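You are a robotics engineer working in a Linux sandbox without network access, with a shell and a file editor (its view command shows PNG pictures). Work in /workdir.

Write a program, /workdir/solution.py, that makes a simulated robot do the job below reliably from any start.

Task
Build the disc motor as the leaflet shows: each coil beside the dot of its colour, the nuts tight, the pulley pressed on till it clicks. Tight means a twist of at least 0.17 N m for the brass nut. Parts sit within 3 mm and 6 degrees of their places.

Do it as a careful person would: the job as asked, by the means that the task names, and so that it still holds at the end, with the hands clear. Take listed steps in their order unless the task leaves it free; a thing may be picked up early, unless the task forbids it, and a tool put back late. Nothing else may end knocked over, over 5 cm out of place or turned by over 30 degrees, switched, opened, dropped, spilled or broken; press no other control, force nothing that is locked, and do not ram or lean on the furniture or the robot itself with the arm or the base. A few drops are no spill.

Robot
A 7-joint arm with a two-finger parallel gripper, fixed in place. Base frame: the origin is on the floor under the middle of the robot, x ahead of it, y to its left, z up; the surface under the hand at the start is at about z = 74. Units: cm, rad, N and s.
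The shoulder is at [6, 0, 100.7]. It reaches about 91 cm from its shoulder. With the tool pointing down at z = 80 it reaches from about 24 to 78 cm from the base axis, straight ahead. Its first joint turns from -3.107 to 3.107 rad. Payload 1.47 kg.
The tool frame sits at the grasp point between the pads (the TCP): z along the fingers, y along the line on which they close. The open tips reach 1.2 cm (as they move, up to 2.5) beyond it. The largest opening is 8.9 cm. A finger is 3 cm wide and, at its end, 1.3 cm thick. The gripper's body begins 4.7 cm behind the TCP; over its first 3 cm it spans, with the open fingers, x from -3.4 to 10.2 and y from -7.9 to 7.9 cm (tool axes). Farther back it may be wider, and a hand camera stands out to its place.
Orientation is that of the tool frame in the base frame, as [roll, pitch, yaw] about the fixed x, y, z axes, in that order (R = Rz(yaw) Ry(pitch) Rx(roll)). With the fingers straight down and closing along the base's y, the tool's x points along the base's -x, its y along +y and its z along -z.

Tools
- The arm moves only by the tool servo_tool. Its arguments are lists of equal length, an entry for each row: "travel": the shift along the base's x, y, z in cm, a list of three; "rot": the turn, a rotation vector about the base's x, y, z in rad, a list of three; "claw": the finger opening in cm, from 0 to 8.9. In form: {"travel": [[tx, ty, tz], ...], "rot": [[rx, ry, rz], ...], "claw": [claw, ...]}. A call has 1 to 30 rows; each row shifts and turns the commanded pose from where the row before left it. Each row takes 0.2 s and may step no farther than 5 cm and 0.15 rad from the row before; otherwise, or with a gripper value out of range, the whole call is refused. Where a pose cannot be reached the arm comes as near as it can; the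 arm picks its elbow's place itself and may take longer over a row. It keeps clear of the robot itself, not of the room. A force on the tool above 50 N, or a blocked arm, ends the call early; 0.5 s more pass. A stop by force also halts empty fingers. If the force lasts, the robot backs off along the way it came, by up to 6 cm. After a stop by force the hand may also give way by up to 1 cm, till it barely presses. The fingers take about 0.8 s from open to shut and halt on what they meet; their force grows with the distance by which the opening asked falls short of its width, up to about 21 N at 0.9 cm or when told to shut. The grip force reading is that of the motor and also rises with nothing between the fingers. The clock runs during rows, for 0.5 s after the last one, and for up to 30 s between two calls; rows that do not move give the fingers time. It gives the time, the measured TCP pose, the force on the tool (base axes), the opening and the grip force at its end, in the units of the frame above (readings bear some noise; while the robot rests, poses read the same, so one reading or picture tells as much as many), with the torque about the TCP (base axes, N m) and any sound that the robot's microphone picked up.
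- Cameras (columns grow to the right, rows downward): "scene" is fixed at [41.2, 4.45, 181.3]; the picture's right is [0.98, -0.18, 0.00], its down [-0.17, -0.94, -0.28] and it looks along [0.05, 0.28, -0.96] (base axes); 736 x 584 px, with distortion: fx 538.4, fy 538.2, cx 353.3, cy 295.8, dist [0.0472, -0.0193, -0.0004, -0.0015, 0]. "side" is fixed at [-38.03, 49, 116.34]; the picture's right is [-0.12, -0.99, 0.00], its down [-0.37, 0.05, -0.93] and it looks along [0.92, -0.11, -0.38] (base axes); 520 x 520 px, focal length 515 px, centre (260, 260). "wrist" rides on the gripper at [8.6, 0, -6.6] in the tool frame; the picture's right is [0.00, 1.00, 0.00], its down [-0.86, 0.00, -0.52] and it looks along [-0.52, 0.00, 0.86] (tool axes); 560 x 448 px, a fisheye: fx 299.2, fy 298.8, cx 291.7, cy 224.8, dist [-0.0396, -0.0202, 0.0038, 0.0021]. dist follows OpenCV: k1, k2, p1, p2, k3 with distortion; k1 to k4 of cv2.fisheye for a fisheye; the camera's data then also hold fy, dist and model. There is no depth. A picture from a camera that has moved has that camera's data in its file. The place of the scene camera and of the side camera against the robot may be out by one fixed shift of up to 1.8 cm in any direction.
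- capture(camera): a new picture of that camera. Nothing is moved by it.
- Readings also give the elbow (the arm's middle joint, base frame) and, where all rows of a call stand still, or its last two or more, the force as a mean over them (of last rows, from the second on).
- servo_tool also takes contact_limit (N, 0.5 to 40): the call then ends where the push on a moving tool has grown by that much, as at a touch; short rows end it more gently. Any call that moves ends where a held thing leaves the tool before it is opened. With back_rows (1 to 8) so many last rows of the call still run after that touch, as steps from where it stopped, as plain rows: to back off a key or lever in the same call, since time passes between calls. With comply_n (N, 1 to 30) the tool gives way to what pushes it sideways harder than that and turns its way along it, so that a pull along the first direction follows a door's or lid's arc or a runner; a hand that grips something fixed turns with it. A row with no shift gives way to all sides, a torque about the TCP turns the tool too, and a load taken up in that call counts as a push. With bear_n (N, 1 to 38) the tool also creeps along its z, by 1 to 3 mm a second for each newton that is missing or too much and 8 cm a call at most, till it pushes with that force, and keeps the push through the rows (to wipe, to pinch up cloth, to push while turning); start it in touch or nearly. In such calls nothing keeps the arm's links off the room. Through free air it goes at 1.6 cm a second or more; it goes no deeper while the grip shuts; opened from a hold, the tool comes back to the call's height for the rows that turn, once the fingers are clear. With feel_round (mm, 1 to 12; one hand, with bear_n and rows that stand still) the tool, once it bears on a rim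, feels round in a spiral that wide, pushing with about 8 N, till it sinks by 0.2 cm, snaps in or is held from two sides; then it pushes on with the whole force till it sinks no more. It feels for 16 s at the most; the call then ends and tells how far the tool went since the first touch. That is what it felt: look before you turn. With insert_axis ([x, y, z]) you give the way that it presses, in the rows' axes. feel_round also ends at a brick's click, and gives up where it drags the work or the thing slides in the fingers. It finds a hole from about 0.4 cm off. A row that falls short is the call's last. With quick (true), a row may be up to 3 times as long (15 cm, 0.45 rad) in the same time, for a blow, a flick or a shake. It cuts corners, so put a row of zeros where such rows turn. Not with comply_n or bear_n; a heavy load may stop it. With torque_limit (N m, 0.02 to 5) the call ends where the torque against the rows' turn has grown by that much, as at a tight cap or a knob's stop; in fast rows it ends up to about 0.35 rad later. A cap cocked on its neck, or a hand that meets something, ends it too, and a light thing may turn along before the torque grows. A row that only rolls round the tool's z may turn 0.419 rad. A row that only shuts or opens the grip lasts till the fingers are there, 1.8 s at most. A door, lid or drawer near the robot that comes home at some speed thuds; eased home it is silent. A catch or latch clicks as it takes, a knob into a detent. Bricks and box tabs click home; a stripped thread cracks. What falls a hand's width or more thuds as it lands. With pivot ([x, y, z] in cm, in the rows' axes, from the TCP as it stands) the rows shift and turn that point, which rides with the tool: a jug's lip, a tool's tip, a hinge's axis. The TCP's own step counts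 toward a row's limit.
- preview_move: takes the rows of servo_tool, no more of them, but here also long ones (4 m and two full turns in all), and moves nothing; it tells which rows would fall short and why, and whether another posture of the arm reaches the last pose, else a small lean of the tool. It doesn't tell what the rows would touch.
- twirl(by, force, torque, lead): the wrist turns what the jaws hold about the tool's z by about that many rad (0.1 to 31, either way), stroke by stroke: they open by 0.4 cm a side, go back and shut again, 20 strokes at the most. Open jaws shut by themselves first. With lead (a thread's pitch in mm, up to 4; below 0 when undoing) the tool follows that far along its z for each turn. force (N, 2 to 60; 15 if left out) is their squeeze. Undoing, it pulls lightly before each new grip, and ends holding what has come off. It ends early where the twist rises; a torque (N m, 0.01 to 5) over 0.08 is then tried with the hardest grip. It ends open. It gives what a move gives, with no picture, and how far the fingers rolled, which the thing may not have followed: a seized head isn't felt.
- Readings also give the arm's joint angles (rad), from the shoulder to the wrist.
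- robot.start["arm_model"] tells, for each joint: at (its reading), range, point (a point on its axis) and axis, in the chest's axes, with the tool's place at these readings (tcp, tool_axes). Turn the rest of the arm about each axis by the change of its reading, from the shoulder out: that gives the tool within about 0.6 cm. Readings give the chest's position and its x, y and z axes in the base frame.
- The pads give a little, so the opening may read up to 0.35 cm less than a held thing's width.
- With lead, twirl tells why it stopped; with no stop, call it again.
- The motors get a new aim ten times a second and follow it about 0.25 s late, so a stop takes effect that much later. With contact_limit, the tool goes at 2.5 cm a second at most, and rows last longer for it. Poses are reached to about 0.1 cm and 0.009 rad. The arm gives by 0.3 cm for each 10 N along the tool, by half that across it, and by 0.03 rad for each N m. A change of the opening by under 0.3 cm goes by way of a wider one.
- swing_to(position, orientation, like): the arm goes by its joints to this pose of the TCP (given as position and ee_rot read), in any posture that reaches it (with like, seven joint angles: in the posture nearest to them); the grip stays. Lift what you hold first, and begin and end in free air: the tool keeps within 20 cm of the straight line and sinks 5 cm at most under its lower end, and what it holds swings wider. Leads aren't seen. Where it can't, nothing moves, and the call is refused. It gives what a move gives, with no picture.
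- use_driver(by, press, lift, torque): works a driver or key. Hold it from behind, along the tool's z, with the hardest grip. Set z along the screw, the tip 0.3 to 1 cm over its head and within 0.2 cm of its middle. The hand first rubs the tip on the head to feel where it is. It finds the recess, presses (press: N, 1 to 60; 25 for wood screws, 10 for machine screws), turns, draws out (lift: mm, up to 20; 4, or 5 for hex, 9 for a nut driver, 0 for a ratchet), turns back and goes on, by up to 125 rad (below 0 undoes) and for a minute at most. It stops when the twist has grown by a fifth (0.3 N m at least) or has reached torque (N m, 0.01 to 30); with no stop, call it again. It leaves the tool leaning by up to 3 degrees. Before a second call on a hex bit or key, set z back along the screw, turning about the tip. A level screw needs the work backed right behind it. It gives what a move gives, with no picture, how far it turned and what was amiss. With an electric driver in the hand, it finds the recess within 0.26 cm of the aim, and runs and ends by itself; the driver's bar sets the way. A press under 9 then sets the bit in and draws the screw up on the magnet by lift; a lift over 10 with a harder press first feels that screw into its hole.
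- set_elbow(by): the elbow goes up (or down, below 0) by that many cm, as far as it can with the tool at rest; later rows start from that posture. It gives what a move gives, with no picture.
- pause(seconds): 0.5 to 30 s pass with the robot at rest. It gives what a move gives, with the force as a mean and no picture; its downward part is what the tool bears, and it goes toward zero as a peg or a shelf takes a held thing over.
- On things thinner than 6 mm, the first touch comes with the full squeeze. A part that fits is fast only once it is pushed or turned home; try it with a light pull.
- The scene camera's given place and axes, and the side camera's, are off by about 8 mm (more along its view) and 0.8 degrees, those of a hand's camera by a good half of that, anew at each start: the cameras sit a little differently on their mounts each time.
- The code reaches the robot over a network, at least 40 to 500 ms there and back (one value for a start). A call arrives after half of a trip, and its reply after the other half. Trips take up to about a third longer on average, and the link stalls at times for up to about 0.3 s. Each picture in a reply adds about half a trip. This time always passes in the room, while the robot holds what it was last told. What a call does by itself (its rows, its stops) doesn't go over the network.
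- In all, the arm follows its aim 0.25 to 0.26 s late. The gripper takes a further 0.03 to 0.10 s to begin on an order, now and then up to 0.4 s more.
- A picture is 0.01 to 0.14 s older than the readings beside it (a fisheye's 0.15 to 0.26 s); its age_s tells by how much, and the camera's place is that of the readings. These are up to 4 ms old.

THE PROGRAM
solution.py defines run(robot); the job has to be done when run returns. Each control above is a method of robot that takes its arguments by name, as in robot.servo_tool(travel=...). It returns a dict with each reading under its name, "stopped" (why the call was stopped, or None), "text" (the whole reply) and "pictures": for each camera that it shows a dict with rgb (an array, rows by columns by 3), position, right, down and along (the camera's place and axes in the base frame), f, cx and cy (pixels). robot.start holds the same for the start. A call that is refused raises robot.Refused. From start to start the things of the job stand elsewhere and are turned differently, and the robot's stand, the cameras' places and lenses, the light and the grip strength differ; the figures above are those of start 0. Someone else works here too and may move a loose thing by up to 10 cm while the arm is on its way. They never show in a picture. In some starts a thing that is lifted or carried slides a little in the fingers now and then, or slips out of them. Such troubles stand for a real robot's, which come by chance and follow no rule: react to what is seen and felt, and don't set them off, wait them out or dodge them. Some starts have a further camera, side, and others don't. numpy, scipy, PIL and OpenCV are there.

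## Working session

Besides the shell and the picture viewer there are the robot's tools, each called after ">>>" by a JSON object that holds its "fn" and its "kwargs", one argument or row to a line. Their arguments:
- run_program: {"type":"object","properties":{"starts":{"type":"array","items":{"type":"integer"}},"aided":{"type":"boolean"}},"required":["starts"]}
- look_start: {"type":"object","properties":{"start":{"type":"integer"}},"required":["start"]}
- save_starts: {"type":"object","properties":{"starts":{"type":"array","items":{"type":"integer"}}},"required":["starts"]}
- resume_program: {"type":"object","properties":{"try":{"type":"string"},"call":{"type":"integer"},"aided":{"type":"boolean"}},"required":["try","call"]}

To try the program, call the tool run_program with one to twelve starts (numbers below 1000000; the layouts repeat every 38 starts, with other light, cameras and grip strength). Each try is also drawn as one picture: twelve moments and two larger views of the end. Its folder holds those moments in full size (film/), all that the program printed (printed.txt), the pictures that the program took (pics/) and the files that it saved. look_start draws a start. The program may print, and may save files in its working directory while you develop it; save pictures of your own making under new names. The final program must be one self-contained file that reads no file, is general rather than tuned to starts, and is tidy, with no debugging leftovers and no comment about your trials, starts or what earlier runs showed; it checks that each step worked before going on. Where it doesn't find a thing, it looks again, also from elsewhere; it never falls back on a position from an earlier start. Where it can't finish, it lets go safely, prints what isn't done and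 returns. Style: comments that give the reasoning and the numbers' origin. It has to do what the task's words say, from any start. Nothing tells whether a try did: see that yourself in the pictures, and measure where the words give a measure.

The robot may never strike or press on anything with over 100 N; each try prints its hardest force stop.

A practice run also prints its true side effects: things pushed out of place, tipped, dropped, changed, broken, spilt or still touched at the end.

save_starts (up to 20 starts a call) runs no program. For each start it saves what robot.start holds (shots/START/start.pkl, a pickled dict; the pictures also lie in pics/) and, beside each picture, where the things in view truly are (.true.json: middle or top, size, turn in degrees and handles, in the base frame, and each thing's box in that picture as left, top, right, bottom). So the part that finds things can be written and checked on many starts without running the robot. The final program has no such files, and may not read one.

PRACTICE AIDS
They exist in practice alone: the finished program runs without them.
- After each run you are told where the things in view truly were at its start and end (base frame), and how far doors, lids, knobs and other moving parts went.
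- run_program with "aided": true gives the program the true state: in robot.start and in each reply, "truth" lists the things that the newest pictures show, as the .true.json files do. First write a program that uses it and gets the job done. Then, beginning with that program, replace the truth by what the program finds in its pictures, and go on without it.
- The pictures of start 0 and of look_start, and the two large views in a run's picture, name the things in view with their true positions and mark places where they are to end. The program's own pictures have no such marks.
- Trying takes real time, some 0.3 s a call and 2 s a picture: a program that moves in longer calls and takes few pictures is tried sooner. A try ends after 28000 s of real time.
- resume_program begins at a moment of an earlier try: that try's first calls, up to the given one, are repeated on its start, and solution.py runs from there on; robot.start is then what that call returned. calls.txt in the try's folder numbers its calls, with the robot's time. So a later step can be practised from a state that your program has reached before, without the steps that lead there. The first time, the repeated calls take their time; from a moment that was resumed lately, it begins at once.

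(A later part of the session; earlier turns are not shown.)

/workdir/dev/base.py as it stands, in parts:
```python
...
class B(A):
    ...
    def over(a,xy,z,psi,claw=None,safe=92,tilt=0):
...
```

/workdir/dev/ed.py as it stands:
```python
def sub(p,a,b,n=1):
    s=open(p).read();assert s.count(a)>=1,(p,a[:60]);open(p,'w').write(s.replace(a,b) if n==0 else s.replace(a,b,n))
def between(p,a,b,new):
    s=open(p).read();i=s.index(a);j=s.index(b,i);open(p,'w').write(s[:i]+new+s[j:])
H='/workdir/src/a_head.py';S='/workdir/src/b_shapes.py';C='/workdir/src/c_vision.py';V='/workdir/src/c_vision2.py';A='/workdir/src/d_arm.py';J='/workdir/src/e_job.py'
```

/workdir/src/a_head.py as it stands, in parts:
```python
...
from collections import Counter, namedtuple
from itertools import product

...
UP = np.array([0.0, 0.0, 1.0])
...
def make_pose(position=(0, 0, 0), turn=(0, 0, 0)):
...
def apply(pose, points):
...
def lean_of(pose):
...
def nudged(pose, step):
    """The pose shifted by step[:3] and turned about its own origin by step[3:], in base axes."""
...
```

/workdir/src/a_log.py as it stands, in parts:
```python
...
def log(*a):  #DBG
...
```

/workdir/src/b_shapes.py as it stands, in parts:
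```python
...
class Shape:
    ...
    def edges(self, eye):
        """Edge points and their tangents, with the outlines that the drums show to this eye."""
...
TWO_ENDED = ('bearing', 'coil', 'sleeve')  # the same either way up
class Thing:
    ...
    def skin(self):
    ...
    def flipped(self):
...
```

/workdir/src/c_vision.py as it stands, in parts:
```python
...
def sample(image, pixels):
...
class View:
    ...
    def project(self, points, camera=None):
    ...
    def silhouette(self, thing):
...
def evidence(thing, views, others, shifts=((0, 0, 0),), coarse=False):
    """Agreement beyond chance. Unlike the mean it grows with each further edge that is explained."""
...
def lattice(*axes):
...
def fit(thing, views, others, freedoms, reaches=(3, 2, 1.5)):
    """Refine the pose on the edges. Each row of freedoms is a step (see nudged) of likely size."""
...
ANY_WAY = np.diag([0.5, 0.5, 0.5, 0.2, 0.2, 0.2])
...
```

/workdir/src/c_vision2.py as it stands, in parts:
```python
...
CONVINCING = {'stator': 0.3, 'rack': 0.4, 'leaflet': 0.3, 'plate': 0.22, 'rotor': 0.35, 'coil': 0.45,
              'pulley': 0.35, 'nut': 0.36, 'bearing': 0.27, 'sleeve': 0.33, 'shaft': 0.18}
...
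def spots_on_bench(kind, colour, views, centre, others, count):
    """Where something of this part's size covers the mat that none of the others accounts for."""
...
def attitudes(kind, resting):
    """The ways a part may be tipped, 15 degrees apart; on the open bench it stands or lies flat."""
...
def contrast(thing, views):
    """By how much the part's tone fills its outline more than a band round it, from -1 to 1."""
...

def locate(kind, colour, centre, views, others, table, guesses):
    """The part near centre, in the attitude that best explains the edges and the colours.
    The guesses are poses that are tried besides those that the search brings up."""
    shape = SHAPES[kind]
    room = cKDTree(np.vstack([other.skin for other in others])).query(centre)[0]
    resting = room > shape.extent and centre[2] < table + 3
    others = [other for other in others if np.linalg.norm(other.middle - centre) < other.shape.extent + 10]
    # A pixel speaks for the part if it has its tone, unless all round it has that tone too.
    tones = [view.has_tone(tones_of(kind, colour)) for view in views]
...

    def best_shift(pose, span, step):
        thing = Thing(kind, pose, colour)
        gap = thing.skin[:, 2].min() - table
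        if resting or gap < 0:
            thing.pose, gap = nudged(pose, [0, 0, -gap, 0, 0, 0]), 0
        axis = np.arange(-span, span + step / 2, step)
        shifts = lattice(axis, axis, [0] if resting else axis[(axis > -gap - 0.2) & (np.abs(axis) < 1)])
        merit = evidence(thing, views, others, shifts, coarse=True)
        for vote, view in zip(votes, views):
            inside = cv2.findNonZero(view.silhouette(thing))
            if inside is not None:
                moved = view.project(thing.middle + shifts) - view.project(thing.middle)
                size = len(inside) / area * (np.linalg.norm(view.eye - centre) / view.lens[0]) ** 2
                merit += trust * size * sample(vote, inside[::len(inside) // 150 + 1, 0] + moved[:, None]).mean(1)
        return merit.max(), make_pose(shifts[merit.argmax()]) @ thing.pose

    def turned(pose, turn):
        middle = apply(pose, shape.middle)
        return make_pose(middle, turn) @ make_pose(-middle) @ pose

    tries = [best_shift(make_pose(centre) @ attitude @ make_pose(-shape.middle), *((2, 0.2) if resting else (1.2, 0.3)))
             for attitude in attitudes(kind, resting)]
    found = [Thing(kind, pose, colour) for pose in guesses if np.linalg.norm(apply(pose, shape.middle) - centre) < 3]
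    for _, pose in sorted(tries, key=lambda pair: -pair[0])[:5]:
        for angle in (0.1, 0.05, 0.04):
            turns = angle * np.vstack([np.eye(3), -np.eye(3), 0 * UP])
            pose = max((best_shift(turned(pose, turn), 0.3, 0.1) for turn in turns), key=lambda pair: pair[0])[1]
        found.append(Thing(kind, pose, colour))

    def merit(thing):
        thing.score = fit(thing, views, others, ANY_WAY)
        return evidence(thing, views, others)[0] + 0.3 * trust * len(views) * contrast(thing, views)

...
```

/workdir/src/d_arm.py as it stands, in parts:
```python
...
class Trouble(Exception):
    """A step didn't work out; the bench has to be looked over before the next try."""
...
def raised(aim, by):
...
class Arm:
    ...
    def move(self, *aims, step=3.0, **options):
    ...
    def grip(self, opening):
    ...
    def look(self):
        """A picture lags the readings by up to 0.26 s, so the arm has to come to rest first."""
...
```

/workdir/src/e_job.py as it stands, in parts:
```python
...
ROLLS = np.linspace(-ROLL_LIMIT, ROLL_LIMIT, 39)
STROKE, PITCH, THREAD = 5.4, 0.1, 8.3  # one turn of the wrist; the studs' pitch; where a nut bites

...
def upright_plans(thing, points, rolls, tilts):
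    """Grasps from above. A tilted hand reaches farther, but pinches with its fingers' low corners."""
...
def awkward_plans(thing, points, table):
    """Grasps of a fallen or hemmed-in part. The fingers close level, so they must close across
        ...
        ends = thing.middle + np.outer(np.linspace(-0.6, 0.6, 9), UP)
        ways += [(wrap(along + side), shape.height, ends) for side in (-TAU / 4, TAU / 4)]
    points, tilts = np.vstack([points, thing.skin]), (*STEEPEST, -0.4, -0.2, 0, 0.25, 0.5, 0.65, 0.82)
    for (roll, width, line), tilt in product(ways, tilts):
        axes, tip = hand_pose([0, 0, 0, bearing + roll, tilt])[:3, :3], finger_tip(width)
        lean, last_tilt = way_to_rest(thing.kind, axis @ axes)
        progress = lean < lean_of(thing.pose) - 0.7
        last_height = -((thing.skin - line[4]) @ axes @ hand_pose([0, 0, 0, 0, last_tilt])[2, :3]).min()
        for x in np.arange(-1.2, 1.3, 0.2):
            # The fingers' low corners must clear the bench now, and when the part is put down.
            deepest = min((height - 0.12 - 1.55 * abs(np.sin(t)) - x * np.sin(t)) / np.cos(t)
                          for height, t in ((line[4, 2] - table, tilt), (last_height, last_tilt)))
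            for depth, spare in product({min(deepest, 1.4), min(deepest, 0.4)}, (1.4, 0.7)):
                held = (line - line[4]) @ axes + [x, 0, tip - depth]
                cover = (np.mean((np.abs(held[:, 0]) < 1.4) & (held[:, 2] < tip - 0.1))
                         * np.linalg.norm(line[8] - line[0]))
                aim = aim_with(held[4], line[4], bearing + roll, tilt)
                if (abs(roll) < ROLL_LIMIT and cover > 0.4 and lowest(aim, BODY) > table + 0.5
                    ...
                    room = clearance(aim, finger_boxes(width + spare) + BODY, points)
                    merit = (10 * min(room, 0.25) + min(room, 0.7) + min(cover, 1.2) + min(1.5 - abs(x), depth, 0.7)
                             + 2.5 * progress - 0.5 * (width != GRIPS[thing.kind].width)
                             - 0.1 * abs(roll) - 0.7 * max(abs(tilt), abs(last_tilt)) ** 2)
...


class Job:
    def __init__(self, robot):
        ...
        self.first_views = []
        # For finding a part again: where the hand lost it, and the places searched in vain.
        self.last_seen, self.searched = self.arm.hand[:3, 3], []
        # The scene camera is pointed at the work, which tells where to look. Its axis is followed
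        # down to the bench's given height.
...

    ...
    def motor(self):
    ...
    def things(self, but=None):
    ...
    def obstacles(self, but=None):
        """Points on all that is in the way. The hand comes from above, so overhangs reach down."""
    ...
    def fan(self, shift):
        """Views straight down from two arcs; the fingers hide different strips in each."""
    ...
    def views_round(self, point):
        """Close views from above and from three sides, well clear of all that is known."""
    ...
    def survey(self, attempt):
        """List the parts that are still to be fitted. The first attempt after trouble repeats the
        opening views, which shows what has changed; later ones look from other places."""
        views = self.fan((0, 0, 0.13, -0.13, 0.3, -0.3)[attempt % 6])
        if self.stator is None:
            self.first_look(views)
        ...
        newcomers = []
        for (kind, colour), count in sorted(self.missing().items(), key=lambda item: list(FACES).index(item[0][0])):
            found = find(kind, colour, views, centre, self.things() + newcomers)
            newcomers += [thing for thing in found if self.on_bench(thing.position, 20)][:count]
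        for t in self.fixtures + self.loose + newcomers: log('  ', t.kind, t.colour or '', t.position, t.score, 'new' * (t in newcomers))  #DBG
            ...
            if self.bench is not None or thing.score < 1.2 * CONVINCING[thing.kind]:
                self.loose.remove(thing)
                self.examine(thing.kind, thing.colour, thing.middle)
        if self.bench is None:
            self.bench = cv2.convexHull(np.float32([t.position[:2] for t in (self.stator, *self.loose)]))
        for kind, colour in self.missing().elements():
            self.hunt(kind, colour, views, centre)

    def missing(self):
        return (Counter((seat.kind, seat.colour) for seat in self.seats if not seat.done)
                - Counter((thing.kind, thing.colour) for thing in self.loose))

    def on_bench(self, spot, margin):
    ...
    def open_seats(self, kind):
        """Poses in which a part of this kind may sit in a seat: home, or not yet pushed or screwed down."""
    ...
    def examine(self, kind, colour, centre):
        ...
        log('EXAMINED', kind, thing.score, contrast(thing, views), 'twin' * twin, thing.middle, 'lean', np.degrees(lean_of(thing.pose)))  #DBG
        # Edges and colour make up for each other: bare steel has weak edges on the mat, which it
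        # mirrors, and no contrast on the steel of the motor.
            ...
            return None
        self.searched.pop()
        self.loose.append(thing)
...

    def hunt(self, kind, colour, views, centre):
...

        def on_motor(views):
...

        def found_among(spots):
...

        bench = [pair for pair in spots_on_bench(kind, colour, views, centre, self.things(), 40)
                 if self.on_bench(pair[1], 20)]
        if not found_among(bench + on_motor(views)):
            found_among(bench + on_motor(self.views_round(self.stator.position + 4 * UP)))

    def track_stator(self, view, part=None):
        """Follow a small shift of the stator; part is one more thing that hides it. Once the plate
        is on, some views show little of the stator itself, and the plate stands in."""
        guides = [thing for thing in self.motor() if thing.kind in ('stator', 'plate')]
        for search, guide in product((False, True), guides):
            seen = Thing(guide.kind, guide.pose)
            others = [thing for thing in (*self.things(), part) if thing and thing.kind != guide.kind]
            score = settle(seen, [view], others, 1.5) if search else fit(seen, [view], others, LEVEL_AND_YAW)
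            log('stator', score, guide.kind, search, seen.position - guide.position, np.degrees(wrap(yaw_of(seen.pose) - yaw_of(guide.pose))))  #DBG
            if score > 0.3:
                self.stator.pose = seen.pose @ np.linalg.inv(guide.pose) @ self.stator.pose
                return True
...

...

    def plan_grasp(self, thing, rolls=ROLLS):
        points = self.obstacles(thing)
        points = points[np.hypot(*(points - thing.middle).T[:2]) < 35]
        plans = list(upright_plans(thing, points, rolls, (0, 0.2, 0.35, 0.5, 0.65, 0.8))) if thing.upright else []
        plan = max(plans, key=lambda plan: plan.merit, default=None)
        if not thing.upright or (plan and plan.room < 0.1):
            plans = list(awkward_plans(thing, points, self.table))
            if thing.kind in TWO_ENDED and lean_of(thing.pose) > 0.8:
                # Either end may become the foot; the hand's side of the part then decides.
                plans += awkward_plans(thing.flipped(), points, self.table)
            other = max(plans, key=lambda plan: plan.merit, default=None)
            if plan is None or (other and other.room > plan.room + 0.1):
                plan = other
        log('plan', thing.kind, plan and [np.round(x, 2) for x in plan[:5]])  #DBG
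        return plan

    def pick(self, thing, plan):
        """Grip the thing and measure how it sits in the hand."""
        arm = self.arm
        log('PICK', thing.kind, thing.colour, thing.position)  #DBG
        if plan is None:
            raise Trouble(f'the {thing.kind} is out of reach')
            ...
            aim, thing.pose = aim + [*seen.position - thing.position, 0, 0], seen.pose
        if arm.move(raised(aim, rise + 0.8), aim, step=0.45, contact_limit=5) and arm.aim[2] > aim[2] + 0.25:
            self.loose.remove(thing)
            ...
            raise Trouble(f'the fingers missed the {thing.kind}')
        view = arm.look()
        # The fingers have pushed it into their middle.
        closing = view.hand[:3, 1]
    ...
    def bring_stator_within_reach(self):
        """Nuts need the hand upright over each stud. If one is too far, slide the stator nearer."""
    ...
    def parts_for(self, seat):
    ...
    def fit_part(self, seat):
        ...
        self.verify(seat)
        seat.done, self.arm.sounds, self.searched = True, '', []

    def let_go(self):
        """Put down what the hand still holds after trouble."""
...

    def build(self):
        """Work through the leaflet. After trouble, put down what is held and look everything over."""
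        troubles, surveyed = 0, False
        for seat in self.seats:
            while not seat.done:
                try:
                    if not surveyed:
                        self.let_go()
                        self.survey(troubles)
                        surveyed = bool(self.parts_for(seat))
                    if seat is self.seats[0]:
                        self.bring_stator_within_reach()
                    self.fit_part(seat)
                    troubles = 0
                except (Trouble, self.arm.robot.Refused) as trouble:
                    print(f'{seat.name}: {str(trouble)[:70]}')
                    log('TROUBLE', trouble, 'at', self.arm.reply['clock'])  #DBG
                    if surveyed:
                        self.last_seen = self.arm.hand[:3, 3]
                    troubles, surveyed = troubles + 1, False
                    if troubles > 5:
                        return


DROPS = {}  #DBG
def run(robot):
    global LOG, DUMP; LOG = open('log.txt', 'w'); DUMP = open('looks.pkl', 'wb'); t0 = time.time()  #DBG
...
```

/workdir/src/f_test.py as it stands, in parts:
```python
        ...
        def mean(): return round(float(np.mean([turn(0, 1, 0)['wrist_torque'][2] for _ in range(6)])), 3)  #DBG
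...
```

```bash
cd /workdir/dev && python3 - <<'E'
from ed import *
sub(J,"for x in np.arange(-1.2, 1.3, 0.2):","for x in np.arange(-2.0, 2.1, 0.2):")
E
python3 t23.py
```

```text
2844 15.073090076446533
[2.74, 0.02, array([37.8 , 27.58, 79.39,  1.25,  0.  ]), 3.2, 3.9]
[2.74, 0.1, array([37.92, 27.96, 79.39,  1.25,  0.  ]), 3.2, 4.6]
[2.7, -0.11, array([37.4 , 26.42, 79.24,  1.25, -0.4 ]), 3.2, 3.9]
[1.35, 0.13, array([37.75, 27.45, 79.82,  1.25,  0.25]), 3.2, 3.9]
[1.79, 0.13, array([37.69, 27.27, 79.77,  1.25,  0.25]), 3.2, 3.9]
[1.35, 0.13, array([37.74, 27.42, 79.82,  1.25,  0.25]), 3.2, 3.9]
```

```bash
cd /workdir/dev && python3 - <<'E'
from ed import *
between(V,"    def best_shift(pose, span, step):","    def merit(thing):",'''    def best_shift(pose, span, step):
        thing, axis = Thing(kind, pose, colour), np.arange(-span, span + step / 2, step)
        gap = thing.skin[:, 2].min() - table
        if resting:
            thing.pose, shifts = nudged(pose, [0, 0, -gap, 0, 0, 0]), lattice(axis, axis, [0])
        else:  # the centre may be anywhere along a long part
            shifts = lattice(axis, axis, axis * max(1, shape.height / 3.5)) @ pose[:3, :3].T
            shifts = shifts[shifts[:, 2] >= min(-gap - 0.2, shifts[:, 2].max())]
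        merit = evidence(thing, views, others, shifts, coarse=True)
        for vote, view in zip(votes, views):
            inside = cv2.findNonZero(view.silhouette(thing))
            if inside is not None:
                moved = view.project(thing.middle + shifts) - view.project(thing.middle)
                size = len(inside) / area * (np.linalg.norm(view.eye - centre) / view.lens[0]) ** 2
                merit += trust * size * sample(vote, inside[::len(inside) // 150 + 1, 0] + moved[:, None]).mean(1)
        return merit.max(), make_pose(shifts[merit.argmax()]) @ thing.pose

    def best_poses(pose, turns, span, step):
        tries = [best_shift(pose @ make_pose(shape.middle) @ turn @ make_pose(-shape.middle), span, step)
                 for turn in turns]
        return [pose for _, pose in sorted(tries, key=lambda pair: -pair[0])]

    found = [Thing(kind, pose, colour) for pose in guesses if np.linalg.norm(apply(pose, shape.middle) - centre) < 3]
    grid = (max(2, 0.4 * shape.height), 0.2) if resting else (1.2, 0.3)
    for pose in best_poses(make_pose(centre - shape.middle), attitudes(kind, resting), *grid)[:5]:
        for angles, span in ((np.linspace(-0.14, 0.14, 5), 0.45), (np.linspace(-0.035, 0.035, 3), 0.2)):
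            turns = [make_pose(turn=turn) for turn in lattice(angles, angles, angles if kind == 'plate' else [0])]
            pose = best_poses(pose, turns, span, span / 3)[0]
        found.append(Thing(kind, pose, colour))

''')
sub(J,'''                    merit = (10 * min(room, 0.25) + min(room, 0.7) + min(cover, 1.2) + min(1.5 - abs(x), depth, 0.7)
                             + 2.5 * progress''','''                    merit = (30 * min(room, 0.08) + 7 * min(room, 0.25) + min(room, 0.7)
                             + min(cover, 1.2) + min(1.5 - abs(x), depth, 0.7)
                             + 2.5 * progress''')
sub(J,'''        # For finding a part again: where the hand lost it, and the places searched in vain.
        self.last_seen, self.searched = self.arm.hand[:3, 3], []
''','''        # For getting a part back: where the hand lost it, and the places and grasps tried in vain.
        self.last_seen, self.searched, self.fumbled = self.arm.hand[:3, 3], [], []
''')
between(J,"    def plan_grasp(self, thing, rolls=ROLLS):","    def pick(self, thing, plan):",'''    def plan_grasp(self, thing, rolls=ROLLS):
        def merit(plan):
            alike = [0.6, 0.6, 0.6, 0.5, 0.1]
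            return plan.merit - 2 * sum((np.abs(plan.aim - aim) < alike).all() for aim in self.fumbled)

        points = self.obstacles(thing)
        points = points[np.hypot(*(points - thing.middle).T[:2]) < 35]
        plans = upright_plans(thing, points, rolls, (0, 0.2, 0.35, 0.5, 0.65, 0.8)) if thing.upright else []
        plan = max(plans, key=merit, default=None)
        if not thing.upright or (plan and plan.room < 0.1):
            plans = list(awkward_plans(thing, points, self.table))
            if thing.kind in TWO_ENDED and lean_of(thing.pose) > 0.8:
                # Either end may become the foot; the hand's side of the part then decides.
                plans += awkward_plans(thing.flipped(), points, self.table)
            other = max(plans, key=merit, default=None)
            if plan is None or (other and other.room > plan.room + 0.1):
                plan = other
        log('plan', thing.kind, plan and [np.round(x, 2) for x in plan[:5]])  #DBG
        return plan

''')
between(J,"        if arm.move(raised(aim, rise + 0.8), aim, step=0.45","        view = arm.look()\n        # The fingers have pushed",'''        self.loose.remove(thing)
        self.fumbled.append(aim)
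        if arm.move(raised(aim, rise + 0.8), aim, step=0.45, contact_limit=5) and arm.aim[2] > aim[2] + 0.25:
            raise Trouble(f'the fingers met something on the way down to the {thing.kind}')
        arm.grip(0)
        if abs(arm.gap - plan.width) > 0.35:
            arm.grip(plan.opening)
            raise Trouble(f'the fingers missed the {thing.kind}')
        self.fumbled.pop()
''')
sub(J,"        seat.done, self.arm.sounds, self.searched = True, '', []\n","        seat.done, self.arm.sounds, self.searched, self.fumbled = True, '', [], []\n")
sub(J,'''        """List the parts that are still to be fitted. The first attempt after trouble repeats the
        opening views, which shows what has changed; later ones look from other places."""
        views = self.fan((0, 0, 0.13, -0.13, 0.3, -0.3)[attempt % 6])
''','''        """List the parts that are still to be fitted. Every other attempt repeats the opening views,
        which shows what has changed; the rest look from other places."""
        views = self.fan((0, 0.13, 0, -0.13, 0, 0.3, 0, -0.3)[attempt % 8])
''')
between(J,"        bench = [pair for pair in spots_on_bench","    def track_stator(",'''        bench = [pair for pair in spots_on_bench(kind, colour, views, centre, self.things(), 40)
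                 if self.on_bench(pair[1], 20)]
        if found_among(bench + on_motor(views)):
            return
        views = self.views_round(self.stator.position + 4 * UP)
        # It may have dropped right into a seat, where little of it shows but its edges.
        for pose in self.open_seats(kind):
            thing = Thing(kind, pose, colour)
            thing.score = fit(thing, views, self.things(), 0.2 * ANY_WAY)
            log('in seat?', kind, thing.position, thing.score, contrast(thing, views))  #DBG
            if convincing(thing, views):
                self.loose.append(thing)
                return
        found_among(bench + on_motor(views))

''')
between(J,"        # Edges and colour make up for each other","        self.searched.pop()",'''        if twin or not convincing(thing, views):
            return None
''')
sub(V,'''def locate(kind,''','''def convincing(thing, views):
    """Edges and colour make up for each other: bare steel has weak edges on the mat, which it
    mirrors, and no contrast on the steel of the motor."""
    return thing.score > 0.2 and thing.score / CONVINCING[thing.kind] + 2 * contrast(thing, views) > 2.1


def locate(kind,''')
between(J,"    def build(self):","DROPS = {}",'''    def build(self):
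        """Work through the leaflet. After trouble, put down what is held and look everything over."""
        surveyed, attempts = False, count()
        for seat in self.seats:
            for _ in range(8 + len(DROPS.get(self.seats.index(seat), ()))):  #DBG
            #for _ in range(8):
                try:
                    if not surveyed:
                        self.let_go()
                        self.survey(next(attempts))
                        self.parts_for(seat)
                        surveyed, attempts = True, count()
                    if seat is self.seats[0]:
                        self.bring_stator_within_reach()
                    self.fit_part(seat)
                    break
                except (Trouble, self.arm.robot.Refused) as trouble:
                    print(f'{seat.name}: {str(trouble)[:70]}')
                    log('TROUBLE', trouble, 'at', self.arm.reply['clock'])  #DBG
                    if surveyed:
                        self.last_seen, surveyed = self.arm.hand[:3, 3], False
            else:
                return


''')
sub(J,'''            for _ in range(8 + len(DROPS.get(self.seats.index(seat), ()))):  #DBG
            #for _ in range(8):
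''','''            TRIES = 8 + len(DROPS.get(self.seats.index(seat), ()))  #DBG
            if self.seats.index(seat) > DROPS.get('last', 99): return  #DBG
            for _ in range(TRIES):
''')
sub(J,"STROKE, PITCH, THREAD =","TRIES = 8  # for each part\nSTROKE, PITCH, THREAD =")
sub(J,"for (kind, colour), count in sorted(self.missing()","for (kind, colour), number in sorted(self.missing()")
sub(J,"20)][:count]","20)][:number]")
sub(H,"from itertools import product","from itertools import count, product")
E
grep -n "count" ../src/*.py | grep -v "#DBG" | cut -c1-140; python3 t23.py
```

```text
../src/a_head.py:6:from itertools import count, product
../src/c_vision.py:148:    total, count = np.zeros((2, len(shifts)))
../src/c_vision.py:155:            count += free.sum(1)
../src/c_vision.py:156:    return total, count
../src/c_vision.py:160:    """Mean edge agreement, 0 to 1. Ten blank points are added so that a few lucky ones don't count."""
../src/c_vision.py:161:    total, count = tally(thing, views, others, shifts, coarse)
../src/c_vision.py:162:    return total / (count + 10)
../src/c_vision.py:167:    total, count = tally(thing, views, others, shifts, coarse)
../src/c_vision.py:168:    return total - (0.08 if coarse else 0.2) * count
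../src/c_vision2.py:28:# Edge scores that count as the real thing: about two thirds of what each gives in a clear view.
../src/c_vision2.py:44:    """For each point, the mean of the views' images where they show it. Steep views count most;
../src/c_vision2.py:65:def best_views(thing, views, count=4):
../src/c_vision2.py:68:    return sorted(showing, key=lambda view: np.linalg.norm(view.eye - middle))[:count]
../src/c_vision2.py:71:def blobs(kind, tone, views, centre, span, count):
../src/c_vision2.py:95:    while len(poses) < count and best.max() > 0.15:
../src/c_vision2.py:187:def peaks(places, strength, spacing, count):
../src/c_vision2.py:189:    while len(found) < count and strength.max() > 0.01:
../src/c_vision2.py:208:def spots_on_bench(kind, colour, views, centre, others, count):
../src/c_vision2.py:209:    """Where something of this part's size covers the mat that none of the others accounts for."""
../src/c_vision2.py:220:    return peaks(places, strength - cv2.filter2D(covered, -1, rim / rim.sum()), 2 * shape.extent, count)
../src/d_arm.py:105:    count = int(max(length / step, np.hypot(b[3] - a[3], b[4] - a[4]) / 0.14)) + 1
../src/d_arm.py:106:    return [polar_aim(*values) for values in np.linspace(a, b, count + 1)[1:]]
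../src/e_job.py:345:        # It may have rolled some way off, but a like tone counts the less the farther off it is.
../src/e_job.py:506:        # One view tells distance less well than the bench did, so only a clear gain counts.
../src/e_job.py:822:        surveyed, attempts = False, count()
../src/e_job.py:832:                        surveyed, attempts = True, count()
2844 16.748592138290405
[4.83, 0.1, array([37.92, 27.96, 79.39,  1.25,  0.  ]), 3.2, 4.6]
[3.79, 0.13, array([37.69, 27.27, 79.77,  1.25,  0.25]), 3.2, 3.9]
[3.75, 0.13, array([37.68, 27.24, 79.77,  1.25,  0.25]), 3.2, 3.9]
[3.35, 0.13, array([37.75, 27.45, 79.82,  1.25,  0.25]), 3.2, 3.9]
[3.79, 0.13, array([37.69, 27.27, 79.77,  1.25,  0.25]), 3.2, 3.9]
[3.35, 0.13, array([37.74, 27.42, 79.82,  1.25,  0.25]), 3.2, 3.9]
```

```bash
cd /workdir; ls; ls runs | tail -5; wc -l src/*.py; cat dev/mktest.py; cat dev/build.sh
```

```text
dev
keep
pics
runs
shots
solution.py
src
start0
v
019_start30
019_start31
020_start24
020_start30
020_start31
   57 src/a_head.py
    5 src/a_log.py
  146 src/b_shapes.py
  251 src/c_vision.py
  319 src/c_vision2.py
  231 src/d_arm.py
  859 src/e_job.py
   25 src/f_test.py
 1893 total
"""dev/mktest.py "{start: {step: [shares]}}" writes src/f_test.py with the drops to inject at these starts"""
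import sys,pickle
plan=eval(sys.argv[1]) if len(sys.argv)>1 else {}
keys={tuple(pickle.load(open(f'/workdir/shots/{s}/start.pkl','rb'))['pictures']['scene']['position']):d for s,d in plan.items()}
keys={tuple(round(float(x),1) for x in k):d for k,d in keys.items()}
open('/workdir/src/f_test.py','w').write(f"""def test_setup(job):  #DBG
    for key, drops in {keys!r}.items():  #DBG
        if np.abs(np.array(job.arm.robot.start['pictures']['scene']['position']) - key).max() < 0.11: DROPS.update(drops)  #DBG
    log('DROPS', DROPS)  #DBG
""")
# dev/build.sh [final]: joins src/*.py into solution.py; "final" strips the #DBG lines
cd /workdir; if [ "$1" = final ]; then cat src/*.py | grep -v '#DBG' > solution.py; else cat src/*.py > solution.py; fi; python3 -c "import solution"
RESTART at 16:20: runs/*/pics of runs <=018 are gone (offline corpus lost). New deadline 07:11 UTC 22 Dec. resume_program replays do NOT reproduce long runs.
017: 6/10. fails: bearing in seat not found (15), lying/leaning shaft rejected (17, 27), coil wedged by poles (26). 24: twirl 0.24 not reached (weak grip?), far sleeve missed by find.
```

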